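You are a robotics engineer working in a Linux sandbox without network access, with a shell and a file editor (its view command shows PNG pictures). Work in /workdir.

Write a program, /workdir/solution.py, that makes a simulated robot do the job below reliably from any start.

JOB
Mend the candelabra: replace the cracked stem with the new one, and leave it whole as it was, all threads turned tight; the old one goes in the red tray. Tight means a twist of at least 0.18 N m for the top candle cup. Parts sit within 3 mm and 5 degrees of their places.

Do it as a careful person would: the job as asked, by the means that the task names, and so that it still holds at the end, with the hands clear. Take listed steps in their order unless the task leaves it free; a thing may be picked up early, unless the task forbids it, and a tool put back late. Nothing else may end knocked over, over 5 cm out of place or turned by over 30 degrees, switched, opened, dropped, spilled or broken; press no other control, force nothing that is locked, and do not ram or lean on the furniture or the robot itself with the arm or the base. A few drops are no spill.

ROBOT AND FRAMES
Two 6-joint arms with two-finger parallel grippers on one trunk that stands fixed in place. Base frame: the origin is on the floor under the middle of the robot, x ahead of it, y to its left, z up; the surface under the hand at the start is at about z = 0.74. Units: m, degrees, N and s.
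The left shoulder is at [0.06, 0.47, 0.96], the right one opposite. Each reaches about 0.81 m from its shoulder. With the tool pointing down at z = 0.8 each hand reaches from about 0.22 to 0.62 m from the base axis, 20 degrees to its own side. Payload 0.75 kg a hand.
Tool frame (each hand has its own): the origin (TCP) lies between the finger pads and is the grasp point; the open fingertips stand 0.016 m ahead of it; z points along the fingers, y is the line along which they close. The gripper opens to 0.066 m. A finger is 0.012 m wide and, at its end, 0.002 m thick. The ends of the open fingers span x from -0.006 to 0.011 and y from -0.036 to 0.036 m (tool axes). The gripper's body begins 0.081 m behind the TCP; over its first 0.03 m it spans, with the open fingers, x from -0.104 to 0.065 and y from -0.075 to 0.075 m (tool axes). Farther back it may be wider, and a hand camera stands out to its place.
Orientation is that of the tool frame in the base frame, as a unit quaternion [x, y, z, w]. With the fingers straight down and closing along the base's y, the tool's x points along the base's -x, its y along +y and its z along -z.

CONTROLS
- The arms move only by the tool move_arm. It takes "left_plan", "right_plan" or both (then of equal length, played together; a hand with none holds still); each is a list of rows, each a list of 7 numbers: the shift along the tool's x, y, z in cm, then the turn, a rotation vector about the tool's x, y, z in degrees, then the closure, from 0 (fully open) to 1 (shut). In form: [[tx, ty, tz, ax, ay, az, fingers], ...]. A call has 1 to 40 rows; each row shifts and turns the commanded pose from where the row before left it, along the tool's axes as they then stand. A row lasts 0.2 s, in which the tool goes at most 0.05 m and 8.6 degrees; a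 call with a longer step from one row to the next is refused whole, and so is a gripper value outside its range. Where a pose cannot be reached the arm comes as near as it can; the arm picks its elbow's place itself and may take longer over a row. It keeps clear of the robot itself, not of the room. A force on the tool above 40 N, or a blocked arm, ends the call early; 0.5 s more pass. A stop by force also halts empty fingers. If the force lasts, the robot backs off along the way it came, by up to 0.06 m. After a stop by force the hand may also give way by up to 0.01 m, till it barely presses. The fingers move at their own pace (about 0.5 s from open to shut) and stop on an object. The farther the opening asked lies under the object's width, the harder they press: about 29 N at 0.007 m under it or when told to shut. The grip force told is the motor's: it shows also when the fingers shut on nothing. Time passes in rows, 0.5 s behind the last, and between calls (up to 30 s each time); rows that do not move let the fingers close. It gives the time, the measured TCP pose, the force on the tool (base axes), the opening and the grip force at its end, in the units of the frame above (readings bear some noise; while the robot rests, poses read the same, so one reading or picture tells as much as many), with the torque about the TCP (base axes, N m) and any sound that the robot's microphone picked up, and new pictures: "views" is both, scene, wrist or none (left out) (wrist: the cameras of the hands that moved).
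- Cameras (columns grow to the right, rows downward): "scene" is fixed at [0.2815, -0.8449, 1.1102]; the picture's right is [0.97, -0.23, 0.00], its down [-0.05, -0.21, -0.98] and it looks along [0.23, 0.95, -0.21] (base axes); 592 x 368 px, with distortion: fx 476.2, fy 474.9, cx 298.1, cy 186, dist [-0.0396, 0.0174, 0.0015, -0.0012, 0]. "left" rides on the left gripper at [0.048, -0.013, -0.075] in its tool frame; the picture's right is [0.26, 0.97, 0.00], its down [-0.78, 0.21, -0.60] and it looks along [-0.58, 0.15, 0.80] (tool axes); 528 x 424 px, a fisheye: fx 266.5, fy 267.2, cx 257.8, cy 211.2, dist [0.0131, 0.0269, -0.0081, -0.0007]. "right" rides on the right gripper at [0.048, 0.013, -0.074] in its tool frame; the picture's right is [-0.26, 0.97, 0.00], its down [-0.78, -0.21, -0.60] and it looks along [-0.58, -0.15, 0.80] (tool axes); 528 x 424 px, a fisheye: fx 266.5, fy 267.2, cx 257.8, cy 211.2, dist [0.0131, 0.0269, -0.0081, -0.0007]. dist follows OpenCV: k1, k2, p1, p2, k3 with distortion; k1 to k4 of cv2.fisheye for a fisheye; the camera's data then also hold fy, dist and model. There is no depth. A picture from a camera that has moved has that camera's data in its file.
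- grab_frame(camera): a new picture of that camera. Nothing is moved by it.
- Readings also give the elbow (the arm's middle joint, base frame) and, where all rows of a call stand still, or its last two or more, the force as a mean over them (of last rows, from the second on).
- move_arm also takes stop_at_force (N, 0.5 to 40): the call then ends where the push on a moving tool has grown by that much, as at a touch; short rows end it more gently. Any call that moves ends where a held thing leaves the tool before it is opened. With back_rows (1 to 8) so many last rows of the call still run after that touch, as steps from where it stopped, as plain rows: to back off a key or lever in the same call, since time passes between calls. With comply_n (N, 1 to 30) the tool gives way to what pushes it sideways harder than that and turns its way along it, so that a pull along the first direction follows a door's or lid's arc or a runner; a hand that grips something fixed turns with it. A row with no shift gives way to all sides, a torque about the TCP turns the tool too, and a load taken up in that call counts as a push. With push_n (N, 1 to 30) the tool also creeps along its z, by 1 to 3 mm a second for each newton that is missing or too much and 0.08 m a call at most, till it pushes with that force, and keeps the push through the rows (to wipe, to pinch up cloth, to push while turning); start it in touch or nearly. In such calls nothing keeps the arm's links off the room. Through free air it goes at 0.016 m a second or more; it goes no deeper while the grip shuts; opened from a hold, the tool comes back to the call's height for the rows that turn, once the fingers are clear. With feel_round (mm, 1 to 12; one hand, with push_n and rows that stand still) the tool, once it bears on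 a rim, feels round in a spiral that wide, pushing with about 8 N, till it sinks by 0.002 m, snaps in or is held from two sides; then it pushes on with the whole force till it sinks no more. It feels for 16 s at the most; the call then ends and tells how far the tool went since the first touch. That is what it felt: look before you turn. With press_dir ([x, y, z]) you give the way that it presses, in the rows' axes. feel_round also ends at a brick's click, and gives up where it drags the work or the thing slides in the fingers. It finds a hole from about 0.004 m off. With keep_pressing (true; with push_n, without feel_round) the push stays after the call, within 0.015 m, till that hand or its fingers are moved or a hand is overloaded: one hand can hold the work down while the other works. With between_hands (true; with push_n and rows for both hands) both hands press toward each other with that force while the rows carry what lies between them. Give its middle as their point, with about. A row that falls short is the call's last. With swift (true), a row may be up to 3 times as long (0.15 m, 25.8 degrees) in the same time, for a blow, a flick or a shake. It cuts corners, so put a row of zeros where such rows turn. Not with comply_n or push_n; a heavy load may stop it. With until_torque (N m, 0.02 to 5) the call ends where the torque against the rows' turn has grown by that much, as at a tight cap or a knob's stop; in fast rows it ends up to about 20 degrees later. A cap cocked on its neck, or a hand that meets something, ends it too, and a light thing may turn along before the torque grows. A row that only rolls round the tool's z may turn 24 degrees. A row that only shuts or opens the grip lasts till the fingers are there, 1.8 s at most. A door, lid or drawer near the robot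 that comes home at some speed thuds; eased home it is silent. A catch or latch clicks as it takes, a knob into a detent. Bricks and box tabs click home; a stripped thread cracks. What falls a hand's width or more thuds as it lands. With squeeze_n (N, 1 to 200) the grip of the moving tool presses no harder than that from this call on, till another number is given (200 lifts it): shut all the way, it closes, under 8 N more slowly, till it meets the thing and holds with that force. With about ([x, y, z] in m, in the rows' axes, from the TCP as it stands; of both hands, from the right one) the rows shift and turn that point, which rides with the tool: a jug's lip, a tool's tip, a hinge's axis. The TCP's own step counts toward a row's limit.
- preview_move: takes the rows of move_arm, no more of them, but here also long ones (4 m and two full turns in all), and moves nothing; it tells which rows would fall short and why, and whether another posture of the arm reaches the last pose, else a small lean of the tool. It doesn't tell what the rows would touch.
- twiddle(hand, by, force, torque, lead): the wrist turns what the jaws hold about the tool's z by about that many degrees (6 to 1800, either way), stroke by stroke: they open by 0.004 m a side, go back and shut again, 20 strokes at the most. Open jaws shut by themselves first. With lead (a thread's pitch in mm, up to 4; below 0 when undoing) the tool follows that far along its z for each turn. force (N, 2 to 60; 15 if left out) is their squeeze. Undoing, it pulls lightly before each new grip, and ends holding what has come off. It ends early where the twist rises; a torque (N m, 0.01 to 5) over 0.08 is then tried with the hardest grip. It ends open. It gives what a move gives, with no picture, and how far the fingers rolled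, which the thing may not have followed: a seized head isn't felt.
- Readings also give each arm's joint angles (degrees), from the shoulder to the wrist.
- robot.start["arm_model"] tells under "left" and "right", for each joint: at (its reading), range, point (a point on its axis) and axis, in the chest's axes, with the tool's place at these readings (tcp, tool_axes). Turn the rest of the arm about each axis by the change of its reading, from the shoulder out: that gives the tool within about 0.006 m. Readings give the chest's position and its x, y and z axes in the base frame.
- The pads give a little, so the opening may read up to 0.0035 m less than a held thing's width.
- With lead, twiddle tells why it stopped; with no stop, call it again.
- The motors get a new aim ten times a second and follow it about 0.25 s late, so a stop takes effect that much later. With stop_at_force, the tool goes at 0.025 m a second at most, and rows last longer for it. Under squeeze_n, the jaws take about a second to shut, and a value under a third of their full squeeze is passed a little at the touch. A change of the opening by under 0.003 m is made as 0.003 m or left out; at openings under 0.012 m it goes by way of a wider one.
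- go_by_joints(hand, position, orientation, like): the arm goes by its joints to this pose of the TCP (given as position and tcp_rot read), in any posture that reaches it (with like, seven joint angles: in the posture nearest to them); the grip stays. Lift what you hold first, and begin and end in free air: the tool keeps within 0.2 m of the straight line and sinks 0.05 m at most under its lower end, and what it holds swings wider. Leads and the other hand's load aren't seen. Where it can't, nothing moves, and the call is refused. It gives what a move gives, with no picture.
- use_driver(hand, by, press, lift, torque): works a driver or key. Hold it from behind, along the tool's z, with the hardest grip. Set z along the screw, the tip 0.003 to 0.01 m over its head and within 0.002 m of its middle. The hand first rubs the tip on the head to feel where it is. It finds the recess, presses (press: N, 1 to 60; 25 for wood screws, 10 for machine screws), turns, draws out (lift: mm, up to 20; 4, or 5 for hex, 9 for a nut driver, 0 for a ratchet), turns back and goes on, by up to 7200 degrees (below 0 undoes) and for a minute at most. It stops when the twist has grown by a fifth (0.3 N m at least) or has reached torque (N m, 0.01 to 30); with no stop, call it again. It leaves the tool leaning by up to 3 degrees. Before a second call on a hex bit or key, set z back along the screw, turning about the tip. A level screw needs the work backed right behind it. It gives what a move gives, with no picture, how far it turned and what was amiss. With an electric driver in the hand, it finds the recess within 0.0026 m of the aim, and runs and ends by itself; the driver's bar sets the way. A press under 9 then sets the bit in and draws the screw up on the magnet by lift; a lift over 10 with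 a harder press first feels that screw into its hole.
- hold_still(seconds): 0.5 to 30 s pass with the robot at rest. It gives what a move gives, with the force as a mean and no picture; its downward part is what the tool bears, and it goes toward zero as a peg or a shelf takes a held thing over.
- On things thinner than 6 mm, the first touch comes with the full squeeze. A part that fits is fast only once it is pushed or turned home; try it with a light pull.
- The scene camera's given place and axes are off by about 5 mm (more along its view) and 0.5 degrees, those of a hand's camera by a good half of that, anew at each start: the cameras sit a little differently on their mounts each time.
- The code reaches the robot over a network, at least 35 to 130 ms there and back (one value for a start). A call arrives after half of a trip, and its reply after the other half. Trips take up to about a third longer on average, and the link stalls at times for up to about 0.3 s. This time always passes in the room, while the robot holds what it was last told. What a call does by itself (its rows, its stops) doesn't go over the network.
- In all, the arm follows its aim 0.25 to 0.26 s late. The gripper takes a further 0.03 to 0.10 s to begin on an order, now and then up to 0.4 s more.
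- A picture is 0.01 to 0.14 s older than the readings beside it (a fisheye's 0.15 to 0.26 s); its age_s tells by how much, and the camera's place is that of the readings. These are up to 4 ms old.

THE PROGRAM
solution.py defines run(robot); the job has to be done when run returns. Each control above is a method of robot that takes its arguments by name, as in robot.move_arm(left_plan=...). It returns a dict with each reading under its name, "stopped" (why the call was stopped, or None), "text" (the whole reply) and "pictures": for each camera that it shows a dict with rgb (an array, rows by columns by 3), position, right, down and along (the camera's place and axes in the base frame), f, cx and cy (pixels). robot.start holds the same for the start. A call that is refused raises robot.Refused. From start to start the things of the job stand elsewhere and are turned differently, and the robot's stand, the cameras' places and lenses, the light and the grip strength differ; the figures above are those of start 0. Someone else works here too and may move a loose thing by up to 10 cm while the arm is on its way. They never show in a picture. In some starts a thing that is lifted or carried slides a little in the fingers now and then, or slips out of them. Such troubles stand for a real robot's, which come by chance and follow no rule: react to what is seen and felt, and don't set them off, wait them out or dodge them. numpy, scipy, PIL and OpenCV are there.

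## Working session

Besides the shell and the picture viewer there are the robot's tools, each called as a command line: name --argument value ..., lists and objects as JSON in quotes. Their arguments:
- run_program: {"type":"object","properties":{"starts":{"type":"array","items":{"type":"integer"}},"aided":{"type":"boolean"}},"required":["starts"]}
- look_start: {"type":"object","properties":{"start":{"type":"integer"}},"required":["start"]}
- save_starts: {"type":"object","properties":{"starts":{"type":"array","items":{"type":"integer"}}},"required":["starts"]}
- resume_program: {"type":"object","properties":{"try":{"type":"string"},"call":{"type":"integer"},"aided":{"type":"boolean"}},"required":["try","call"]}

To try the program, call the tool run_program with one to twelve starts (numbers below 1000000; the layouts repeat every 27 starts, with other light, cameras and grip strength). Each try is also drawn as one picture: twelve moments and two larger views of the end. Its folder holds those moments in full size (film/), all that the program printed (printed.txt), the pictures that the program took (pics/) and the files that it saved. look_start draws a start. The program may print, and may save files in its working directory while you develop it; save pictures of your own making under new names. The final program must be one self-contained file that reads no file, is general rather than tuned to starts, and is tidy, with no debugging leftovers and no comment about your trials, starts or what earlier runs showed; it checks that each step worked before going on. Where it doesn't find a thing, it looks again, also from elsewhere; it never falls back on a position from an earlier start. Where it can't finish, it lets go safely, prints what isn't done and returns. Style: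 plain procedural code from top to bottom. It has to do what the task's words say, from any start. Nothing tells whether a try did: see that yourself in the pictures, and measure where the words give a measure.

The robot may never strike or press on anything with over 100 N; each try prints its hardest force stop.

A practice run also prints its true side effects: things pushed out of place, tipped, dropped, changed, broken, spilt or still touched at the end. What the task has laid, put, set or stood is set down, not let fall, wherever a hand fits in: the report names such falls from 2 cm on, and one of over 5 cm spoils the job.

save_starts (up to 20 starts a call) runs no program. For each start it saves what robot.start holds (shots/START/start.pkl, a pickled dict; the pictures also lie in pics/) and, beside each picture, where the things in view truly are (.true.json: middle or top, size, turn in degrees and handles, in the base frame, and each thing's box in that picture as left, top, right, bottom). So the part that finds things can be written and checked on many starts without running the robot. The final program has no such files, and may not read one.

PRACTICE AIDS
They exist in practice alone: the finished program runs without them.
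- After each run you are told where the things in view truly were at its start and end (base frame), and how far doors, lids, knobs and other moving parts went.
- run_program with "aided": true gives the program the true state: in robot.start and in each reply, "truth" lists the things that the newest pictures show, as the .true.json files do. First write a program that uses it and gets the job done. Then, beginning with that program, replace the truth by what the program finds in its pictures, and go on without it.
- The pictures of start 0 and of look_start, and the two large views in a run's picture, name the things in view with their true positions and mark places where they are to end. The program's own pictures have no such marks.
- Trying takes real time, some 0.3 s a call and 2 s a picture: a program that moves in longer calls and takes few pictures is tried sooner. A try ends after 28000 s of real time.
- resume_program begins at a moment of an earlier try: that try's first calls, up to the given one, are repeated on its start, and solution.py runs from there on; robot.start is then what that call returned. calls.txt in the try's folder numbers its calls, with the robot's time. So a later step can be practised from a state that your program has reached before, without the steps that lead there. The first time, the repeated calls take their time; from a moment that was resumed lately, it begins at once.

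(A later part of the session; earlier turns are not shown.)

```bash
cd /workdir && cat src/b_vision.py
```

```text
# ---------------------------------------------------------------- shapes (in mm, as unions of convex pieces)

def solid(points, colour):
    points = np.array(points, float) * MM
    return Record(points=points, planes=np.unique(ConvexHull(points).equations.round(5), axis=0), colour=colour,
                  thickness=np.ptp(points, axis=0).min())


def lathed(profile, colour, sides=36, x=0.0):
    """A solid of revolution from (radius, height) pairs."""
    angles = np.arange(sides) * 2 * np.pi / sides
    return solid([(x + r * np.cos(a), r * np.sin(a), z) for r, z in profile for a in angles], colour)


def tube(a, b, radius):
    """A brass tube between two (x, z) points."""
    ball = [radius * rot_z(i * np.pi / 4) @ rot_y(j * np.pi / 4) @ UP for i in range(8) for j in range(5)]
    return solid([point + (x, 0, z) for x, z in (a, b) for point in ball], "brass")


def branch(side):
    """One arm of the arm piece with its saucer and candle cup."""
    bends = [(side * x, z) for x, z in [(13, 12.4), (35.5, 12.5), (50.6, 4.5), (68.8, 4.5), (73.7, 10), (76, 19)]]
    profiles = [[(20.7, 21.2), (21, 23.3)], [(14.2, 23.3), (14.2, 44)], [(14.2, 44), (15.5, 47.7)]]
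    return [lathed(profile, "brass", 24, 76 * side) for profile in profiles] + [tube(a, b, 4) for a, b in zip(bends, bends[1:])]


def placed(shape, pos, rot=UPRIGHT):
    """A shape moved to a pose."""
    result = []
    for piece in shape:
        normals = piece.planes[:, :3] @ rot.T
        result.append(Record(points=piece.points @ rot.T + pos, colour=piece.colour, thickness=piece.thickness,
                             planes=np.column_stack([normals, piece.planes[:, 3] - normals @ pos])))
    return result


TABLE = 0.74
ROD_HEIGHT = 185 * MM
FOOT = [lathed([(57.6, 0), (58, 1.4), (58, 3.5), (57.6, 6), (44, 12), (22, 19)], "brass", 48),
        lathed([(14.4, 22), (16.3, 25), (16.1, 28)], "brass")]
ROD = [lathed([(3.7, 28), (3.7, 171)], "steel", 24), lathed([(4, 171), (4, 183), (2.6, 185)], "steel", 24)]
STEM = [lathed([(11.6, 0), (22.1, 12), (24.8, 18), (26.1, 25), (26.1, 40), (24.5, 47), (21.9, 52), (11.3, 65)], "blue")]
COLLAR = [lathed([(15.6, 0), (17.7, 1.5), (17.7, 12.5), (15.8, 14)], "brass")]
ARMS = [lathed([(12.9, 0), (14.9, 2), (14.9, 22), (12.9, 24)], "brass")] + branch(1) + branch(-1)
BALL = [lathed([(10.2, 0), (16.2, 4.5), (19.2, 10), (19.9, 16), (19, 22), (15.6, 27.5), (9.8, 32)], "white")]
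PAN = [lathed([(25.8, 0), (27.8, 1.2), (27.8, 10.8), (25.8, 12)], "brass", 12)]
CUP = [lathed([(10.6, 0), (12.1, 1.2), (12.1, 12)], "brass"),
       lathed([(12.1, 12), (14.1, 14), (14.1, 33)], "brass"),
       lathed([(14.1, 33), (15.3, 36)], "brass")]
TRAY = [solid([(x + r * np.cos(a), y + r * np.sin(a), z) for x in (-48, 48) for y in (-48, 48)
               for r, z in ((10, 0), (12, 24)) for a in np.arange(16) * np.pi / 8], "red")]
FINGER_END = np.array([(-1.2, 0, 16), (5.8, 0.1, 16.4), (-1, 2, 16), (8.9, 0.3, 16.7),
                       (-26.1, 6.8, -54), (17.1, 3.2, -32), (18.7, 21.3, -32), (-12, 22, -54)])
FINGER_ROOT = np.array([(17, 3, -32), (19, 22, -32), (30, 4, -46), (30, 36, -46), (30, 4, -62), (30, 36, -62),
                        (-26, 7, -54), (-26, 30, -62)])
FINGERS = {side: [solid(points * (1, side, 1), "dark") for points in (FINGER_END, FINGER_ROOT)] for side in (1, -1)}


# ---------------------------------------------------------------- pictures

def look(arm):
    """A picture of the arm's camera with what is needed to measure in it."""
    picture = arm.robot.grab_frame(camera=arm.name)["pictures"][arm.name]
    return as_view(arm, picture)


def as_view(arm, picture):
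    rgb = picture["rgb"].astype(np.float32)
    rgb *= 150 / max(np.percentile(rgb[::4, ::4, 1], 75), 10)
    smooth = cv2.GaussianBlur(rgb, (0, 0), 0.6)
    opponent = smooth @ np.array([[1, 1, 1], [1.5, -1.5, 0], [1.2, 1.2, -2.4]], np.float32).T / 3
    view = Record(arm=arm, q=arm.q.copy(), gap=arm.gap, picture=picture, smooth=smooth, opponent=opponent, maps={})
    place_camera(view)
    return view


def place_camera(view):
    """Work out where the camera and the fingers were, by the arm's present calibration."""
    arm = view.arm
    view.tcp, view.tool = chain(arm, view.q + arm.offset)[:2]
    view.pos, view.rot = view.tcp + view.tool @ arm.eye, view.tool @ arm.eye_rot
    view.fingers = fingers_at(view.tcp, view.tool, view.gap)


def fingers_at(pos, rot, gap):
    return [piece for side in (1, -1) for piece in placed(FINGERS[side], pos + side * gap / 2 * rot[:, 1], rot)]


def fisheye_gain(picture, angle):
    k, square = picture["dist"], angle * angle
    return 1 + square * (k[0] + square * (k[1] + square * (k[2] + square * k[3])))


def project(view, points):
    """Pixels of points in the base frame."""
    picture, local = view.picture, (points - view.pos) @ view.rot
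    off_axis = np.hypot(local[..., 0], local[..., 1]) + 1e-12
    angle = np.minimum(np.arctan2(off_axis, local[..., 2]), 1.6)
    scale = angle * fisheye_gain(picture, angle) / off_axis
    return local[..., :2] * scale[..., None] * (picture["f"], picture["fy"]) + (picture["cx"], picture["cy"])


def camera_rays(picture, pixels):
    """Unit rays of pixels in the camera's own axes."""
    flat = (pixels - (picture["cx"], picture["cy"])) / (picture["f"], picture["fy"])
    angle = bent = norm(flat) + 1e-12
    for _ in range(8):
        angle = bent / fisheye_gain(picture, angle)
    return np.concatenate([flat * (np.sin(angle) / bent)[..., None], np.cos(angle)[..., None]], axis=-1)


def in_picture(view, pixels):
    rows, columns = view.smooth.shape[:2]
    centred = norm(pixels - (view.picture["cx"], view.picture["cy"])) < 1.08 * view.picture["f"]
    return centred & (pixels > 4).all(-1) & (pixels < (columns - 5, rows - 5)).all(-1)


def sample(image, pixels):
    """Image values at a 2-D array of pixels."""
    return cv2.remap(image, pixels.astype(np.float32), None, cv2.INTER_LINEAR, borderMode=cv2.BORDER_REPLICATE)


def tints(view):
    """Log ratios red to green and green to blue of each pixel."""
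    logs = np.log(cv2.GaussianBlur(view.smooth, (0, 0), 0.8) + 6)
    return logs[..., :2] - logs[..., 1:]


def colour_map(view, colour):
    """How well each pixel fits a colour, from 0 to 1, judged against the table's tint."""
    if colour not in view.maps:
        def above(value, edge, width):
            return np.clip(0.5 + (value - edge) / width, 0, 1)
        red, yellow = np.moveaxis(tints(view) - view.arm.table_tint, -1, 0)
        light = view.smooth.max(axis=2)
        if colour == "brass":
            fit = above(yellow, 0.3, 0.3) * above(-red, -0.55, 0.2)
        elif colour == "blue":
            fit = above(-yellow, 0.55, 0.25)
        elif colour == "red":
            fit = above(red, 0.45, 0.2) * above(-yellow, -0.1, 0.2)
        elif colour == "wood":
            fit = above(-abs(red), -0.1, 0.06) * above(-abs(yellow - 0.03), -0.15, 0.08) * above(light, 70, 20)
        elif colour == "dark":
            fit = above(-light, -70, 30)
        else:
            fit = above(-red - yellow, 0.12, 0.12) * above(yellow, -0.55, 0.2) * above(light, 45, 30)
        view.maps[colour] = fit.astype(np.float32)
    return view.maps[colour]


def edge_map(view):
    """Edge direction of each pixel as a doubled-angle vector, near length 1 on a clear edge."""
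    if "edges" not in view.maps:
        gx, gy = (cv2.Sobel(view.opponent, cv2.CV_32F, *order, scale=1 / 8) for order in ((1, 0), (0, 1)))
        xx, yy, xy = (cv2.GaussianBlur((a * b).sum(axis=2), (0, 0), 0.9) for a, b in ((gx, gx), (gy, gy), (gx, gy)))
        view.maps["edges"] = np.dstack([xx - yy, 2 * xy]) / (xx + yy + 12)[..., None]
    return view.maps["edges"]


# ---------------------------------------------------------------- fitting shapes to pictures

def hidden(eye, points, piece, margin):
    """Which points lie in or behind a convex piece, seen from the eye."""
    middle = piece.points.mean(axis=0)
    result = norm(np.cross(unit(points - eye), middle - eye)) < norm(piece.points - middle).max() + margin
    rate = (points[result] - eye) @ piece.planes[:, :3].T + 1e-15
    crossing = -(piece.planes[:, :3] @ eye + piece.planes[:, 3] - margin) / rate
    enters = np.where(rate < 0, crossing, 0).max(axis=1, initial=0)
    result[result] = enters < np.where(rate > 0, crossing, 1).min(axis=1, initial=1)
    return result


def outline(view, shape, blockers=(), spacing=2.5):
    """Visible silhouette of a placed shape: points, their pixels, outward normals, and the colours a step inward."""
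    points, tangents, owner = [], [], []
    for index, piece in enumerate(shape):
        rays = piece.points - view.pos
        ahead = unit(rays.mean(axis=0))
        right = unit(np.cross(view.rot[:, 1], ahead))
        flat = rays @ np.column_stack([right, np.cross(ahead, right)]) / np.maximum(rays @ ahead, MM)[:, None]
        loop = cv2.convexHull((1000 * flat).astype(np.float32), returnPoints=False).ravel()
        loop = np.r_[loop, loop[0]]
        length = np.r_[0, np.cumsum(norm(np.diff(unit(rays[loop]), axis=0)))] * view.picture["f"]
        part, side = np.modf(np.interp(np.arange(spacing / 2, length[-1], spacing), length, np.arange(len(loop))))
        a, b = piece.points[loop[side.astype(int)]], piece.points[loop[side.astype(int) + 1]]
        points.append(a + (b - a) * part[:, None])
        tangents.append(unit(b - a))
        owner.append(np.full(len(a), index))
    points, tangents, owner = map(np.concatenate, (points, tangents, owner))
    pixels = project(view, points)
    normals = unit(project(view, points + 1e-5 * tangents) - pixels)[:, ::-1] * (1, -1)
    seen = in_picture(view, pixels) & (norm(points - view.pos) > 52 * MM)
    for index, piece in enumerate(shape):
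        seen &= (owner == index) | ~hidden(view.pos, points, piece, 0.4 * MM)
    for piece in [*blockers, *view.fingers]:
        seen &= ~hidden(view.pos, points, piece, 1 * MM)
    colours = np.array([piece.colour for piece in shape])[owner]
    widths = np.array([piece.thickness for piece in shape])[owner] * view.picture["f"] / norm(points - view.pos)
    inward = -normals * np.maximum(2.5, 0.12 * widths)[:, None]
    return Record(points=points[seen], pixels=pixels[seen], normals=normals[seen], colours=colours[seen], inward=inward[seen])


def match_scores(view, line, shifts):
    """How well an outline fits the picture's edges and colours at each of some shifts."""
    if len(line.points) < 12:
        return np.zeros(len(shifts))
    pixels = project(view, line.points + shifts[:, None])
    nx, ny = line.normals.T
    edge = (sample(edge_map(view), pixels) * np.column_stack([nx * nx - ny * ny, 2 * nx * ny])).sum(axis=2)
    inside = np.zeros_like(edge)
    for colour in set(line.colours):
        own = line.colours == colour
        inside[:, own] = sample(colour_map(view, colour), pixels[:, own] + line.inward[own])
    return ((np.maximum(edge, -0.2) * (0.3 + 0.5 * inside) + 0.2 * inside) * in_picture(view, pixels)).mean(axis=1)


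def score_at(view, shape, pos, rot, blockers=()):
    return match_scores(view, outline(view, placed(shape, pos, rot), blockers), np.zeros((1, 3)))[0]


def edge_offsets(view, line, reach):
    """For each outline point, the distance in pixels along its normal to the best edge, and that edge's weight."""
    steps = np.arange(-reach - 1, reach + 1.01, 0.5)
    across = line.pixels[:, None] + line.normals[:, None] * steps[:, None]
    along = (line.normals[:, ::-1] * (1, -1))[:, None]
    profile = sum(sample(view.opponent, across + k * along) for k in (-1.2, 0, 1.2)) / 3
    slope = norm(profile[:, 2:] - profile[:, :-2])
    before, here, after = slope[:, :-2], slope[:, 1:-1], slope[:, 2:]
    peak = (here >= before) & (here > after)
    best = np.arange(len(peak)), (peak * np.sqrt(here) / (1 + (steps[2:-2] / reach) ** 2)).argmax(axis=1)
    between = (after - before)[best] / np.maximum((2 * here - before - after)[best], 1e-6)
    return steps[2:-2][best[1]] + 0.25 * np.clip(between, -1, 1), peak[best] * np.clip((here[best] - 1.5) / 4, 0, 1)


def refine(views, shape, pos, rot, slack, blockers=(), reaches=(4, 3, 2, 2, 2)):
    """Pull a shape's pose onto the edges in the views; slack holds its expected error in shift and turn."""
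    moved = np.zeros(6)
    prior = 1 / np.square(slack)
    for reach in reaches:
        normal, pull, support = np.diag(prior), -prior * moved, []
        for view in views:
            line = outline(view, placed(shape, pos, rot), blockers)
            if len(line.points) < 12:
                continue
            offset, weight = edge_offsets(view, line, reach)
            slope = ((project(view, line.points + 1e-5 * np.eye(3)[:, None]) - line.pixels) * line.normals).sum(2).T / 1e-5
            slope = np.hstack([slope, np.cross(line.points - pos, slope)])
            support.extend(weight * (abs(offset) < 1))
            weight = weight / (1 + (offset / (0.4 * reach)) ** 2) ** 2
            normal += slope.T @ (slope * weight[:, None])
            pull += slope.T @ (offset * weight)
        change = np.linalg.solve(normal, pull)
        moved += change
        pos, rot = pos + change[:3], turned(change[3:]) @ rot
    score = np.mean([score_at(view, shape, pos, rot, blockers) for view in views])
    return Record(pos=pos, rot=rot, score=score, support=np.mean(support) if support else 0.0, count=len(support))


def best_shift(view, shape, pos, rot, span, rise, blockers):
    """The shift of a shape, within span sideways and rise in height, at which it fits the view best."""
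    line = outline(view, placed(shape, pos, rot), blockers, spacing=4)
    if len(line.points) < 12:
        return 0.0, pos
    middle = line.points.mean(axis=0)
    distance, ahead = norm(middle - view.pos), unit(middle - view.pos)
    across = unit(np.cross(ahead, UP))
    pitch = 1.8 * distance / view.picture["f"]
    deep = pitch * distance / norm(np.cross(line.points - middle, ahead)).max()
    extent = np.hypot(span, rise)
    ticks = [size * np.arange(-int(extent / size), int(extent / size) + 1) for size in (pitch, pitch, min(deep, 2 * rise))]
    shifts = np.stack(np.meshgrid(*ticks), axis=-1).reshape(-1, 3) @ np.array([across, np.cross(across, ahead), ahead])
    shifts = shifts[(norm(shifts * FLAT) <= span) & (abs(shifts[:, 2]) <= rise)]
    scores = np.concatenate([match_scores(view, line, shifts[k:k + 2000]) for k in range(0, len(shifts), 2000)])
    return scores.max(), pos + shifts[scores.argmax()]


def locate(view, shape, pos, rots=(UPRIGHT,), span=8 * MM, rise=3 * MM, lean=0.3 * DEG, blockers=()):
    """Find a shape near a pose; rots lists the orientations to try."""
    def best_of(pos, rots, span, rise):
        return max([(*best_shift(view, shape, pos, rot, span, rise, blockers), rot) for rot in rots], key=lambda trial: trial[0])[1:]
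    pos, rot = best_of(pos, rots, span, rise)
    if len(rots) > 1:
        pos, rot = best_of(pos, [rot_z(angle * DEG) @ rot for angle in range(-3, 4)], 4 * MM, 3 * MM)
    return refine([view], shape, pos, rot, [span, span, rise, lean, lean, 5 * DEG], blockers)


# ---------------------------------------------------------------- calibration

def calibrate_mount(arm, views):
    """Find where the camera sits on the hand from the outline of the fingers."""
    steady = as_view(arm, dict(views[0].picture, rgb=np.max([view.smooth for view in views], axis=0)))
    steady.pos, steady.rot, steady.fingers = arm.eye, arm.eye_rot, []
    fingers = fingers_at(np.zeros(3), UPRIGHT, views[0].gap)
    ends, roots = fingers[::2], placed(fingers[1::2], 4 * MM * UP)
    _, shift = best_shift(steady, ends, np.zeros(3), UPRIGHT, 12 * MM, 10 * MM, roots)
    fit = refine([steady], ends, shift, UPRIGHT, [3 * MM] * 3 + [0.25 * DEG] * 3, placed(roots, shift))
    if fit.support < 0.6:
        raise Setback("the %s camera does not show its fingers" % arm.name)
    arm.eye, arm.eye_rot = fit.rot.T @ (arm.eye - fit.pos), fit.rot.T @ arm.eye_rot


def features(view):
    """Rays and descriptors of the distinct spots of the room in a view."""
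    dark = cv2.morphologyEx((view.smooth.max(axis=2) < 65).astype(np.uint8), cv2.MORPH_OPEN, np.ones((5, 5)))
    grey = np.clip(view.smooth.mean(axis=2), 0, 255).astype(np.uint8)
    spots, marks = cv2.SIFT_create(900, contrastThreshold=0.015).detectAndCompute(grey, 1 - cv2.dilate(dark, np.ones((13, 13))))
    if len(spots) < 2:
        return np.zeros((2, 3)), np.zeros((2, 128))
    rays = camera_rays(view.picture, np.array([spot.pt for spot in spots]) - 0.25)
    return rays, np.sqrt(marks / marks.sum(axis=1, keepdims=True))


def shared_rays(one, other):
    """Rays of the spots that two views both show."""
    distance = 2 - 2 * one[1] @ other[1].T
    order = np.argsort(distance, axis=1)
    index, first, second = np.arange(len(distance)), order[:, 0], order[:, 1]
    clear = (distance[index, first] < 0.6 * distance[index, second]) & (distance.argmin(axis=0)[first] == index)
    a, b = one[0][clear], other[0][first[clear]]
    if len(a) < 15:
        return a[:0], b[:0]
    _, agree = cv2.findEssentialMat(a[:, :2] / a[:, 2:], b[:, :2] / b[:, 2:], np.eye(3), cv2.RANSAC, 0.999, 0.005)
    agree = np.zeros(len(a), bool) if agree is None or agree.sum() < 14 else agree.ravel() > 0
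    return a[agree], b[agree]


def calibrate_joints(arms, views, sightings=()):
    """Find the joint offsets at which rays to the same spots meet and all sightings of one upright thing agree.

    A sighting is (view, shape, fit). Returns the share of rays that meet, and the thing's place.
    """
    for view in views:
        if "spots" not in view.maps:
            view.maps["spots"] = features(view)
    pairs = [(i, j, *shared_rays(views[i].maps["spots"], views[j].maps["spots"])) for i in range(len(views)) for j in range(i)]
    one, other = (np.concatenate([np.full(len(pair[2]), pair[k]) for pair in pairs]) for k in (0, 1))
    rays_one, rays_other = (np.concatenate([pair[k] for pair in pairs]) for k in (2, 3))
    traces = []
    for view, shape, fit in sightings:
        line = outline(view, placed(shape, fit.pos, fit.rot), spacing=4)
        traces.append((view, (line.points - fit.pos) @ fit.rot @ rot_z(-bearing(fit.rot[:, 0])), line))

    def camera(view, x):
        first = 0 if view.arm is arms[0] else 6
        pos, rot = chain(view.arm, view.q + x[first:first + 6] * DEG)[:2]
        return Record(picture=view.picture, pos=pos + rot @ view.arm.eye, rot=rot @ view.arm.eye_rot)

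    def misses(x):
        cameras = [camera(view, x) for view in views]
        eyes, axes = np.array([c.pos for c in cameras]), np.array([c.rot for c in cameras])
        base = unit(eyes[one] - eyes[other])
        a, b = np.einsum("nij,nj->ni", axes[one], rays_one), np.einsum("nij,nj->ni", axes[other], rays_other)
        gap = (np.cross(a, b) * base).sum(axis=1) / np.hypot(norm(np.cross(a, base)), norm(np.cross(b, base)))
        off_line = [((project(camera(view, x), points + x[12:] * MM) - line.pixels) * line.normals).sum(axis=1) / 2
                    for view, points, line in traces]
        return np.concatenate([gap * views[0].picture["f"], *off_line])

    def costs(x, scale):
        miss = misses(x)
        return np.r_[np.sign(miss) * np.sqrt(np.log1p((miss / scale) ** 2)), x[:12] / 3, (x[14] - TABLE / MM) / 0.5]

    place = np.median([fit.pos for _, _, fit in sightings], axis=0) if sightings else TABLE * UP
    x = np.r_[arms[0].offset / DEG, arms[1].offset / DEG, place / MM]
    for scale in (8, 2, 0.7):
        x = least_squares(costs, x, args=(scale,), ftol=1e-4).x
    for arm, offset in zip(arms, x[:12].reshape(2, 6) * DEG):
        arm.posture, arm.offset = arm.posture + offset - arm.offset, offset
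        arm.pos, arm.rot = chain(arm, arm.q + offset)[:2]
    for view in views:
        place_camera(view)
    return np.sum(abs(misses(x)[:len(one)]) < 1) / max(len(one), 200), x[12:] * MM
```

```bash
cd /workdir && cat src/c_survey.py
```

```text
# ---------------------------------------------------------------- finding things on the table

CELL = 5 * MM
GRID = np.stack(np.meshgrid(np.arange(0.05, 0.8, CELL), np.arange(-0.5, 0.7, CELL), [TABLE], indexing="ij"), -1)[:, :, 0]
ANYWHERE = np.ones(GRID.shape[:2], bool)
GOOD_FIT = 0.42


def colour_votes(views, colour, points):
    """For each view: how well the points fit a colour, and how surely the view shows them."""
    pixels = [project(view, points) for view in views]
    shown = [in_picture(v, p) * (1 - sample(colour_map(v, "dark"), p)) for v, p in zip(views, pixels)]
    return np.array([sample(colour_map(v, colour), p) for v, p in zip(views, pixels)]), np.array(shown)


def colour_share(views, colour, height):
    """For each cell of the table: the share of the views that show a colour at a height above it."""
    fit, shown = colour_votes(views, colour, GRID + height * UP)
    return (fit * shown).sum(axis=0) / (shown.sum(axis=0) + 0.3)


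def likely_places(views, shape, allowed, count=5):
    """Places on the table where the colours of the shape's core stand out from their surroundings."""
    core = [piece for piece in shape if np.ptp(piece.points[:, 1]) > 20 * MM > norm(piece.points.mean(axis=0) * FLAT)]
    match = np.zeros(GRID.shape[:2])
    for piece in core:
        share, size = colour_share(views, piece.colour, piece.points[:, 2].mean()), np.ptp(piece.points[:, 1]) / CELL
        match += cv2.GaussianBlur(share, (0, 0), 0.25 * size) - cv2.GaussianBlur(share, (0, 0), 0.7 * size)
    places = []
    while len(places) < count and (match * allowed).max() > 0.04 * len(core):
        places.append(GRID.reshape(-1, 3)[(match * allowed).argmax()])
        allowed = allowed & (norm(GRID - places[-1]) > 0.03)
    return places


def best_views(views, shape, pos, count):
    """The views that show most of a shape's outline at a place."""
    return sorted(views, key=lambda view: -len(outline(view, placed(shape, pos), spacing=6).points))[:count]


def search(views, shape, places, rots):
    """The best fit of a shape near any of some places, or None."""
    found, best = None, GOOD_FIT
    for place in places:
        fits = [locate(view, shape, place, rots, 22 * MM, 10 * MM) for view in best_views(views, shape, place, 3)]
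        fits.sort(key=lambda fit: -fit.score)
        score = np.mean([fit.score for fit in fits[:2]])
        if score > best:
            found, best = fits[0], score
    return found


def away_from(places, distance):
    """The cells of the table that are farther than a distance from all of some places."""
    return np.all([norm((GRID - place) * FLAT) > distance for place in places], axis=0)


def clear_room(views):
    """Distance of each cell from anything but bare table: for things to stand on, and for the hand to pass over."""
    fit, shown = colour_votes(views, "wood", GRID)
    bare = cv2.medianBlur((((fit * shown) > 0.6).sum(axis=0) >= 2).astype(np.uint8), 3)
    passable = bare.copy()
    passable[:np.argmax(bare.mean(axis=1) > 0.5 * bare.mean(axis=1).max()) + 3] = 1
    return [cv2.distanceTransform(mask, cv2.DIST_L2, 5) * CELL for mask in (bare, passable)]


# ---------------------------------------------------------------- the first look round

# Radius from the shoulder, bearing, height and pitch of the hand.
LOOKOUTS = {"right": [(0.44, 66, 1.06, 76), (0.46, 52, 1.02, 46), (0.40, 28, 1.06, 66)],
            "left": [(0.36, -62, 1.06, 72), (0.40, -20, 1.06, 78), (0.36, -5, 1.04, 55), (0.34, -42, 1.02, 48)]}
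COLUMN = FOOT + [piece for shape, seat in ((STEM, 28), (COLLAR, 93), (BALL, 131), (PAN, 163), (CUP, 175))
                 for piece in placed(shape, seat * MM * UP)]


def go_to_lookout(arm, radius, angle, height, pitch):
    pos = at_height(arm.shoulder + radius * heading(angle * DEG), height)
    glide(arm, pos, facing(arm, pos, pitch * DEG))


def stand_back(arm):
    rise(arm)
    go_to_lookout(arm, *LOOKOUTS[arm.name][2])


def overview(job):
    """One view of the whole table."""
    rise(job.left)
    go_to_lookout(job.left, 0.27, -42, 1.08, 80)
    return look(job.left)


def look_round(arm, aside=0):
    """Views of the table from the arm's lookouts, moved outward and up by aside."""
    views = []
    for radius, angle, height, pitch in LOOKOUTS[arm.name]:
        go_to_lookout(arm, radius + aside, angle, height + aside, pitch)
        views.append(look(arm))
    return views


def learn_table_tint(arm, views):
    middle = GRID[50:110, 60:160]
    arm.table_tint = np.median(np.concatenate([sample(tints(view), project(view, middle))[in_picture(view, project(view, middle))]
                                               for view in views]), axis=0)


def close_ups(arm, foot):
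    views = []
    for back, height, pitch in ((0.17, 0.93, 25), (0.09, 1.0, 62)):
        radius = min(norm((foot - arm.shoulder) * FLAT) - back, 0.53 + HAND * np.cos(pitch * DEG))
        go_to_lookout(arm, max(radius, 0.27), bearing(foot - arm.shoulder) / DEG, height if radius > 0.27 else 1.04, pitch)
        views.append(look(arm))
    return views


def new_part(name, shape, seat, width, pitch, height, pad, period=0):
    """A part that sits seat mm up the rod and looks the same when turned by its period.

    It is gripped at a pitch, with the tool's point pad at a height on its axis.
    """
    return Record(name=name, shape=shape, seat=seat * MM, width=width * MM, pitch=pitch * DEG, height=height * MM,
                  pad=np.array(pad) * MM, period=period * DEG, pos=None, rot=UPRIGHT, mounted=True, astray=False)


def new_job(robot):
    job = Record(left=new_arm(robot, "left"), right=new_arm(robot, "right"), relay=None, spread=None, strokes=0,
                 tray=Record(name="tray", shape=TRAY, period=90 * DEG, pos=None, rot=UPRIGHT),
                 old=new_part("cracked stem", STEM, 28, 51, 25, 33, (3, 0, 5)),
                 new=new_part("new stem", STEM, 28, 51, 25, 33, (3, 0, 5)),
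                 collar=new_part("collar", COLLAR, 93, 35.4, 72, 6, (3, 0, 13)),
                 branches=new_part("arm piece", ARMS, 107, 29.6, 74, 11, (3, 0, 10), 180),
                 ball=new_part("ball", BALL, 131, 39.8, 72, 16, (3, 0, 6)),
                 pan=new_part("drip pan", PAN, 163, 54.5, 72, 6, (3, 0, 13), 30),
                 cup=new_part("candle cup", CUP, 175, 28.5, 72, 18, (1.5, 0, 8)))
    job.parts = [job.old, job.new, job.collar, job.branches, job.ball, job.pan, job.cup]
    job.new.mounted = False
    return job


def search_round(job, views, shape, name, allowed, period=0, hints=()):
    """Search the views for a thing; where it isn't found, look round from elsewhere."""
    rots = [rot_z(angle) for angle in np.arange(0, period, 5 * DEG)] or [UPRIGHT]
    for aside in (0.04, -0.02, None):
        fit = search(views, shape, [*hints, *likely_places(views, shape, allowed)], rots)
        if fit:
            return at_height(fit.pos, TABLE), rot_z(bearing(fit.rot[:, 0]))
        if aside is not None:
            views = look_round(job.left, aside) + look_round(job.right, aside)
    raise GiveUp("the %s is nowhere to be seen" % name)


def survey(job):
    """Calibrate both arms and find the candelabra, the new stem, the tray and the free table."""
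    arms, views = [job.left, job.right], []
    for arm in reversed(arms):
        own = [look(arm)] + look_round(arm)
        learn_table_tint(arm, own)
        calibrate_mount(arm, own)
        views += own
    calibrate_joints(arms, views)
    job.foot = search_round(job, views, COLUMN, "candelabra", ANYWHERE)[0]
    views += close_ups(job.right, job.foot)
    stand_back(job.right)
    views += close_ups(job.left, job.foot)
    for span in (25 * MM, 10 * MM):
        sightings = [(view, COLUMN, locate(view, COLUMN, job.foot, span=span, rise=span / 2, lean=2 * DEG)) for view in views]
        share, job.foot = calibrate_joints(arms, views, [s for s in sightings if s[2].score > GOOD_FIT])
    if share < 0.5:
        raise Setback("the arms' readings cannot be matched with their pictures")
    yaws = [rot_z(angle * DEG) for angle in range(0, 180, 3)]
    hub = job.foot + job.branches.seat * UP
    job.branches.rot = max(yaws, key=lambda rot: sum(score_at(view, ARMS, hub, rot) for view in views[-4:]))
    for thing in (job.new, job.tray):
        thing.pos, thing.rot = search_round(job, views, thing.shape, thing.name, away_from([job.foot], 0.07), thing.period)
    job.room, job.headroom = clear_room(views)


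# ---------------------------------------------------------------- choosing where to set parts down

# The hand seen from above, as discs: distance outward from the TCP, and radius.
STEEP_HAND = [(-0.08, 0.055), (-0.02, 0.085), (0.06, 0.045)]
LOW_HAND = [(-0.07, 0.08), (-0.12, 0.08), (-0.2, 0.055)]
SLANTED, STEEP, PLUMB = 45 * DEG, 72 * DEG, 90 * DEG


def hand_discs(arm, pos, hand):
    return [(pos + along * unit((pos - arm.shoulder) * FLAT), radius) for along, radius in hand]


def part_discs(part, pos, lengthwise):
    if part.shape is ARMS:
        return [(pos + along * lengthwise, 0.022) for along in (-0.076, -0.038, 0, 0.038, 0.076)]
    return [(pos, part.width / 2)]


def clearance(discs, others):
    return np.min([norm((a - b) * FLAT) - r - s for a, r in discs for b, s in others], axis=0)


def clearance_on(room, discs):
    return np.min([sample(room, ((pos - GRID[0, 0]) / CELL)[..., 1::-1]) - radius for pos, radius in discs], axis=0)


def best_place(job, margins):
    """The cell whose smallest margin is the widest; among ample ones, one near the candelabra."""
    margin = np.min(margins, axis=0)
    if margin.max() < -0.015:
        raise GiveUp("there is no room on the table")
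    return GRID.reshape(-1, 3)[(np.minimum(margin, 0.025) - 0.02 * norm(GRID - job.foot)).argmax()]


def loose_parts(job):
    return [part for part in job.parts if not part.mounted]


def standing_discs(job):
    return [disc for part in loose_parts(job) for disc in part_discs(part, part.pos, part.rot[:, 0])]


def tall_discs(job, part=None):
    """What the hand must keep clear of while it handles a part on the table."""
    tall = [(job.foot, 0.015)] + [(stem.pos, 0.015) for stem in loose_parts(job) if stem.shape is STEM and stem is not part]
    if part and part.seat > job.branches.seat:
        tall += part_discs(job.branches, job.foot, job.branches.rot[:, 0] if job.spread is None else heading(job.spread))
    return tall


def at_relay(job, stem):
    return job.relay is not None and not stem.mounted and norm((stem.pos - job.relay) * FLAT) < 20 * MM


def plan_relay(job):
    """Choose the place where both hands can take a stem from the side."""
    left, right = job.left, job.right
    radius = norm((GRID - left.shoulder) * FLAT)
    low_hands = hand_discs(left, GRID, LOW_HAND) + hand_discs(right, GRID, LOW_HAND[:2])
    job.relay = best_place(job, [radius - 0.34, 0.64 - radius, 0.71 - norm((GRID - right.shoulder) * FLAT),
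                                 job.room - 0.045, clearance_on(job.headroom, low_hands[:3]),
                                 clearance(low_hands + hand_discs(left, GRID, STEEP_HAND), tall_discs(job)),
                                 clearance(low_hands, standing_discs(job))])


def awkward(job, part):
    """Whether a part on the table is in the way, or cannot be gripped there as it has to be."""
    arm, outward = job.left, bearing(part.pos - job.left.shoulder)
    askew = part.shape is ARMS and abs(wrapped(outward - bearing(part.rot[:, 0]), np.pi)) > 12 * DEG
    in_the_way = clearance(part_discs(part, part.pos, part.rot[:, 0]), hand_discs(arm, job.foot, LOW_HAND[:2])) < -0.012
    hemmed_in = clearance(hand_discs(arm, part.pos, STEEP_HAND), tall_discs(job, part)) < -0.012
    return askew or hemmed_in or (in_the_way and not job.new.mounted and not at_relay(job, part))


def plan_places(job):
    """Choose a place on the table for each part that still has to come off the rod or stands awkwardly."""
    left, standing, kept_free = job.left, standing_discs(job), [(job.foot, 0.058)]
    radius, outward = norm((GRID - left.shoulder) * FLAT), unit((GRID - left.shoulder) * FLAT)
    if not job.new.mounted:
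        if not any(at_relay(job, part) for part in job.parts if part.shape is STEM):
            plan_relay(job)
        kept_free += (hand_discs(left, job.relay, LOW_HAND + [(0, 0.05)]) + hand_discs(job.right, job.relay, [(-0.08, 0.06)])
                      + hand_discs(left, job.foot, LOW_HAND[:2]))
    for part in loose_parts(job):
        part.place, part.astray = part.pos, awkward(job, part)
    for part in (job.branches, job.new, job.old, job.collar, job.cup, job.ball, job.pan):
        if part.astray or (part.mounted and job.old.mounted and part is not job.old):
            discs = part_discs(part, GRID, outward)
            part.place = best_place(job, [radius - 0.25, 0.57 + HAND * np.cos(PLUMB if part.astray else part.pitch) - radius,
                                          job.room - 0.045, clearance_on(job.room, discs) - 0.01,
                                          clearance(discs, kept_free), clearance(discs + [(GRID, 0.045)], standing),
                                          clearance(hand_discs(left, GRID, STEEP_HAND), tall_discs(job, part))])
            standing += part_discs(part, part.place, unit((part.place - left.shoulder) * FLAT))


# ---------------------------------------------------------------- keeping track

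def stack(job, without=None):
    """The shape of the foot with the parts that are on its rod now."""
    return FOOT + ROD + [piece for part in job.parts if part.mounted and part is not without
                         for piece in placed(part.shape, part.seat * UP, part.rot)]


def out_of_place(job, view, things):
    """Those of some things on the table whose place a view shows without them."""
    shapes = [placed(thing.shape, thing.pos, thing.rot) for thing in things]
    missing = []
    for thing, shape in zip(things, shapes):
        blockers = placed(stack(job), job.foot) + [piece for other in shapes if other is not shape for piece in other]
        in_view = len(outline(view, shape, blockers, 1).points) > 0.6 * len(outline(view, shape, (), 1).points)
        if in_view and locate(view, thing.shape, thing.pos, [thing.rot], blockers=blockers).score < GOOD_FIT:
            missing.append(thing)
    return missing


def stem_in_tray(job, views):
    return np.sum(colour_share(views, "blue", 30 * MM)[~away_from([job.tray.pos], 0.05)] > 0.6) > 15


def find_again(job, views, thing, missing, hints):
    """Find a thing that has been moved or dropped: on the table, or back on the rod."""
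    others = [part for part in loose_parts(job) if all(part is not lost for lost in missing)]
    allowed = away_from([job.foot] + [job.tray.pos] * (thing is not job.tray), 0.065)
    allowed &= away_from([pos for part in others for pos, _ in part_discs(part, part.pos, part.rot[:, 0])], 0.035)
    thing.pos, thing.rot = search_round(job, views, thing.shape, thing.name, allowed, thing.period, hints)
    thing.mounted = bool(norm((thing.pos - job.foot) * FLAT) < 30 * MM)


def take_stock(job, doubtful=None):
    """Check from above that all things are where they are believed to be; if not, find them and plan anew."""
    view = overview(job)
    missing = out_of_place(job, view, [job.tray] + [part for part in loose_parts(job) if part is not doubtful])
    missing += [part for part in job.parts if part is doubtful]
    if not missing:
        return
    views = [view] + look_round(job.left) + look_round(job.right)
    job.foot = search_round(job, views, stack(job, doubtful), "candelabra", ANYWHERE, hints=[job.foot])[0]
    for index, thing in enumerate(missing):
        if thing is job.old and stem_in_tray(job, views):
            job.parts = job.parts[1:]
        else:
            find_again(job, views, thing, missing[index:], [job.foot + thing.seat * UP] if thing is doubtful else [])
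    job.room, job.headroom = clear_room(views)
    plan_places(job)
```

```bash
cd /workdir && cat src/d_handle.py
```

```text
# ---------------------------------------------------------------- picking up and setting down

TRAVEL_HEIGHT = 1.0
STAND_OFF = 60 * MM
OFF_ROD = ROD_HEIGHT + 15 * MM


def tool_axes(arm):
    return chain(arm, arm.posture)[1]


def rise(arm, height=TRAVEL_HEIGHT):
    if arm.pos[2] < height - 10 * MM:
        glide(arm, *pose_for(arm, at_height(arm.pos, height), tool_axes(arm)))


def travel(arm, pos, rot):
    """Go up, over everything on the table, and down to a pose."""
    if norm((pos - arm.pos) * FLAT) > 30 * MM:
        rise(arm)
        glide(arm, *pose_for(arm, at_height(pos, max(pos[2], TRAVEL_HEIGHT)), rot))
        if pos[2] > TRAVEL_HEIGHT - 12 * MM:
            return
    glide(arm, pos, rot, step=0.02)


def turns(part, twist):
    """Turns about a part's own axis, up to twist either way, that make it look different."""
    count = int(min(twist, part.period / 2) / (5 * DEG) + 0.01)
    return [rot_z(5 * DEG * k) for k in range(-count, count + 1)]


def sight(job, view, part, span, twist):
    """Locate a part that stands on the table or sits on the rod, and note where it is."""
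    rots = [part.rot @ turn for turn in turns(part, twist)]
    fit = locate(view, part.shape, part.pos, rots, span, span / 2, 1 * DEG, placed(stack(job, part), job.foot))
    if fit.score < GOOD_FIT:
        return False
    part.pos = fit.pos
    if part.period:
        part.rot = rot_z(bearing(fit.rot[:, 0]))
    if part.mounted:
        job.foot = at_height(part.pos, job.foot[2])
    return True


def grip_pose(arm, part, pitch, back=0.0):
    """The TCP pose for gripping a part where it is, or some way back along the fingers."""
    askew = bearing(part.pos - arm.shoulder) - bearing(part.rot[:, 0])
    roll = wrapped(askew, np.pi) if part.shape is ARMS else np.clip(wrapped(askew), -2.7, 2.7) * part.astray
    place = part.pos + part.height * UP
    return pose_for(arm, place, facing(arm, place, pitch, roll), part.pad + back * UP)


def reach_for(job, arm, part, pitch):
    """Bring the open fingers round a part."""
    if part.mounted:
        part.pos = job.foot + part.seat * UP
    arm.closure = 0.0
    travel(arm, *grip_pose(arm, part, pitch, STAND_OFF))
    if not sight(job, look(arm), part, 14 * MM, 45 * DEG):
        raise Setback("the %s is not where it was" % part.name)
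    glide(arm, *grip_pose(arm, part, pitch, 0.6 * STAND_OFF), step=0.01)
    glide(arm, *grip_pose(arm, part, pitch, 1 * MM), step=0.008)
    centre_on(job, arm, part, 1.5 * MM)


def centre_on(job, arm, part, height_within):
    if not sight(job, look(arm), part, 7 * MM, 5 * DEG):
        raise Setback("the %s is not between the fingers" % part.name)
    settle(arm, part.pos + part.height * UP - arm.rot @ part.pad, 1.2 * MM, height_within, tries=3)


def close_on(arm, part, squeeze=200):
    set_gap(arm, 0, squeeze)
    if abs(arm.gap - part.width) > 5 * MM:
        raise Setback("the fingers did not close on the %s" % part.name)
    arm.held = part
    part.hold = Record(pos=(part.pos - arm.pos) @ arm.rot * (1, 0, 1), rot=arm.rot.T @ part.rot)


def held_pose(arm):
    return arm.pos + arm.rot @ arm.held.hold.pos, arm.rot @ arm.held.hold.rot


def check_hold(arm, view):
    """Measure how the held part sits in the fingers, even if it has slid or tilted. Returns whether it was made out."""
    part, (pos, rot) = arm.held, held_pose(arm)
    fit = locate(view, part.shape, pos, [rot @ turn for turn in turns(part, 10 * DEG)], 6 * MM, 6 * MM, 2 * DEG)
    if fit.support < 0.7:
        pad = arm.pos + arm.rot @ part.pad
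        tilts = [turned(angle * DEG * arm.rot[:, 1]) for angle in range(-30, 31, 6)]
        fits = [locate(view, part.shape, pad + tilt @ (pos - pad), [tilt @ rot], 12 * MM, 12 * MM, 3 * DEG) for tilt in tilts]
        fit = max([fit] + [other for other in fits if other.score > fit.score + 0.03], key=lambda trial: trial.score)
    if fit.score >= GOOD_FIT:
        part.hold = Record(pos=(fit.pos - view.tcp) @ view.tool, rot=view.tool.T @ fit.rot)
    return fit.score >= GOOD_FIT


def carry_pose(arm, pos):
    """The TCP pose that has the held part upright at pos."""
    hold = arm.held.hold
    return pose_for(arm, pos, facing(arm, pos, np.arctan2(-hold.rot[2, 2], -hold.rot[0, 2])), hold.pos)


def open_on(arm):
    """Open the fingers round the held part, and note where it is left."""
    part, (pos, rot) = arm.held, held_pose(arm)
    part.pos, part.rot = part.pos if part.mounted else at_height(pos, TABLE), rot_z(bearing(rot[:, 0]))
    arm.held = None
    set_gap(arm, part.width + 16 * MM)


def let_go(arm):
    open_on(arm)
    glide(arm, *pose_for(arm, arm.pos - 45 * MM * arm.rot[:, 2], tool_axes(arm)), step=0.012)


def lift(arm, height):
    """Raise the held part slowly until its bottom is at a height above the table."""
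    arm.held.mounted = False
    glide(arm, *pose_for(arm, at_height(held_pose(arm)[0], TABLE + height), tool_axes(arm), arm.held.hold.pos), step=0.006)


def take(job, arm, part, pitch):
    reach_for(job, arm, part, pitch)
    close_on(arm, part)
    lift(arm, OFF_ROD if part.mounted else 30 * MM)


def set_down(arm, place):
    """Stand the held part at a place."""
    travel(arm, *carry_pose(arm, place + 70 * MM * UP))
    check_hold(arm, look(arm))
    lower_to(arm, place, 0.015)
    let_go(arm)


def lower_to(arm, place, step):
    glide(arm, *carry_pose(arm, place + 10 * MM * UP), step=step)
    glide(arm, *carry_pose(arm, place - 2 * MM * UP), step=0.003, learn=False)


def swivel(arm, angle, sink=0.0):
    """Turn the held part about its own upright axis."""
    middle, path = held_pose(arm)[0], [posture_now(arm)]
    for share in np.linspace(0, 1, int(abs(angle) / (6 * DEG)) + 2)[1:]:
        turn = rot_z(share * angle)
        path.append(joints_near(arm, middle + turn @ (arm.pos - middle) - share * sink * UP, turn @ arm.rot, path[-1]))
    follow(arm, path, learn=False)


def turn_branches(job, direction):
    """With the open fingers round the arm piece, turn it on the rod until its arms point in a direction."""
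    arm, part = job.left, job.branches
    close_on(arm, part)
    swivel(arm, wrapped(direction - bearing(part.rot[:, 0]), np.pi))
    open_on(arm)


# ---------------------------------------------------------------- putting a part on the rod

def rod_tip(job, view, blockers):
    """Where a view shows the tip of the rod."""
    fit = locate(view, stack(job), job.foot, span=14 * MM, rise=6 * MM, lean=1 * DEG, blockers=blockers)
    if fit.score < GOOD_FIT:
        raise Setback("the candelabra is not where it was")
    return fit.pos + ROD_HEIGHT * fit.rot[:, 2]


def watch(job):
    """Bring the right hand's camera level with the tip of the rod."""
    arm = job.right
    way = (job.foot - arm.shoulder) * FLAT
    go_to_lookout(arm, min(norm(way) - 0.135, 0.75), bearing(way) / DEG, 0.935, 25)


def watched_offset(job):
    """From the held part's hole to the rod's tip, as the right camera sees it; and the direction across its view."""
    left, view = job.left, look(job.right)
    fingers, (pos, rot) = fingers_at(left.pos, left.rot, left.gap), held_pose(left)
    tip = rod_tip(job, view, fingers + placed(left.held.shape, pos, rot))
    shift = tip - job.foot - ROD_HEIGHT * UP
    fit = locate(view, left.held.shape, pos + shift, [rot], 8 * MM, 6 * MM, 1 * DEG, placed(fingers, shift))
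    return tip - fit.pos, unit(np.cross(UP, tip - view.pos))


def onto_rod(job, depth):
    """Bring the hole of the held part over the tip of the rod and at least depth far down on it."""
    arm = job.left
    hover = 13 * MM if arm.held.shape is STEM else 40 * MM
    travel(arm, *carry_pose(arm, job.foot + (ROD_HEIGHT + hover) * UP))
    view = look(arm)
    if not check_hold(arm, view):
        raise Setback("the %s does not sit right in the fingers" % arm.held.name)
    tip = rod_tip(job, view, placed(arm.held.shape, *held_pose(arm)))
    own_across = unit(np.cross(UP, tip - view.pos))
    job.foot = tip - ROD_HEIGHT * UP
    watch(job)
    glide(arm, *carry_pose(arm, tip + 8 * MM * UP), step=0.01)
    for attempt in range(6):
        (offset, across), hole = watched_offset(job), held_pose(arm)[0]
        if attempt and offset[2] > depth:
            job.foot = tip - ROD_HEIGHT * UP
            return stand_back(job.right)
        tip = hole + np.linalg.solve([own_across, across, UP], [own_across @ (tip - hole), across @ offset, offset[2]])
        if attempt:
            nudge(arm, 5 * MM * UP)
        settle(arm, tip + 3 * MM * UP - arm.rot @ arm.held.hold.pos, 0.6 * MM)
        nudge(arm, tip - (depth + 3.5 * MM) * UP - held_pose(arm)[0], learn=False)
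    raise Setback("the %s does not go on the rod" % arm.held.name)


def slide_on(job):
    """Thread the held part on the rod and leave it on its seat."""
    arm, part = job.left, job.left.held
    onto_rod(job, 3 * MM)
    part.pos = seat = job.foot + part.seat * UP
    lower_to(arm, seat, 0.006)
    part.mounted = True
    let_go(arm)
    if not sight(job, look(arm), part, 12 * MM, 10 * DEG) or abs(part.pos[2] - seat[2]) > 8 * MM:
        raise Setback("the %s is not on its seat" % part.name)


# ---------------------------------------------------------------- the thread

STROKE = 315 * DEG
LIGHT_SQUEEZE = 7
PRESS = 13
# Twists in N m as the wrist reads them; about a quarter of that is its own friction.
SNUG, FIRM, TIGHT = 0.13, 0.27, 0.34


def roll_to(arm, angle, **options):
    """Turn the wrist alone."""
    turn = np.eye(6)[5] * (angle - arm.posture[5])
    count = int(abs(turn[5]) / (23 * DEG)) + 1
    arm.posture = arm.posture + turn
    return send(arm, [arm.aim + turn * (k + 1) / count for k in range(count)], **options)


def grip_cup(job, roll, squeeze=200):
    roll_to(job.left, roll)
    centre_on(job, job.left, job.cup, 3.5 * MM)
    close_on(job.left, job.cup, squeeze)


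def stroke(job, way, **options):
    """Turn the cup through one stroke of the wrist, with so light a grip that the candelabra is not rocked."""
    grip_cup(job, -way * STROKE / 2, LIGHT_SQUEEZE)
    return roll_to(job.left, way * STROKE / 2, **options)


def wrench(job, way, enough):
    """Turn the cup a little with the hardest grip, pressing the foot on the table. Returns the twists on the way."""
    arm = job.left
    grip_cup(job, -way * 28 * DEG)
    pressing = np.outer([0.4, 0.8, 1], give(arm, -PRESS))
    send(arm, arm.aim + pressing)
    twists = [0.0]
    for angle in range(-24, 33, 4):
        roll_to(arm, way * angle * DEG)
        twists.append(-way * arm.torque @ arm.rot[:, 2])
        if np.mean(twists[-2:]) > enough:
            break
    roll_to(arm, arm.posture[5] - way * twists[-1] / STIFFNESS[5])
    send(arm, arm.aim - pressing)
    open_on(arm)
    return np.convolve(twists, [0.5, 0.5], "valid")


def comes_up(arm):
    """Try with a light pull whether the held cup is off its thread."""
    start, height = posture_now(arm), arm.pos[2]
    path = np.linspace(start, start + give(arm, 7), 4)
    follow(arm, path, learn=False)
    if arm.pos[2] > height + 2.5 * MM:
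        return True
    follow(arm, path[::-1], learn=False)
    return False


def loosen(job, cup):
    """Undo the cup as far as its thread surely still holds it."""
    reach_for(job, job.left, cup, PLUMB)
    if not job.strokes and not any(wrench(job, -1, np.inf)[-1] < SNUG for _ in range(3)):
        raise Setback("the candle cup does not come loose")
    while job.strokes < 6:
        job.strokes += 1
        stroke(job, -1)
        open_on(job.left)
    roll_to(job.left, 0)


def unscrew(job):
    """Turn the loosened cup until it comes off, and lift it."""
    arm = job.left
    reach_for(job, arm, job.cup, PLUMB)
    for _ in range(5):
        stroke(job, -1)
        set_gap(arm, 0)
        if comes_up(arm):
            lift(arm, OFF_ROD + 10 * MM)
            return roll_to(arm, 0)
        open_on(arm)
    raise Setback("the candle cup does not come off")


def start_thread(job):
    """Put the held cup on the rod and turn it until the thread has taken it."""
    arm = job.left
    for _ in range(3):
        onto_rod(job, 1.2 * MM)
        swivel(arm, -55 * DEG, 1 * MM)
        if not comes_up(arm):
            job.cup.mounted = True
            return let_go(arm)
    raise Setback("the thread does not take the candle cup")


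def screw_home(job):
    """Run the cup down its thread and turn it tight."""
    arm, cup = job.left, job.cup
    reach_for(job, arm, cup, PLUMB)
    twist = 0.0
    for count in range(1, 15):
        if twist < SNUG:
            seated = stroke(job, 1, until_torque=0.07)
            open_on(arm)
            if not seated and count < 8:
                continue
        before, twist = twist, wrench(job, 1, TIGHT).max()
        if twist > TIGHT or min(before, twist) > FIRM:
            print("The candle cup is tight: the wrist read %.2f N m." % twist)
            return
    raise Setback("the candle cup does not get tight")
```

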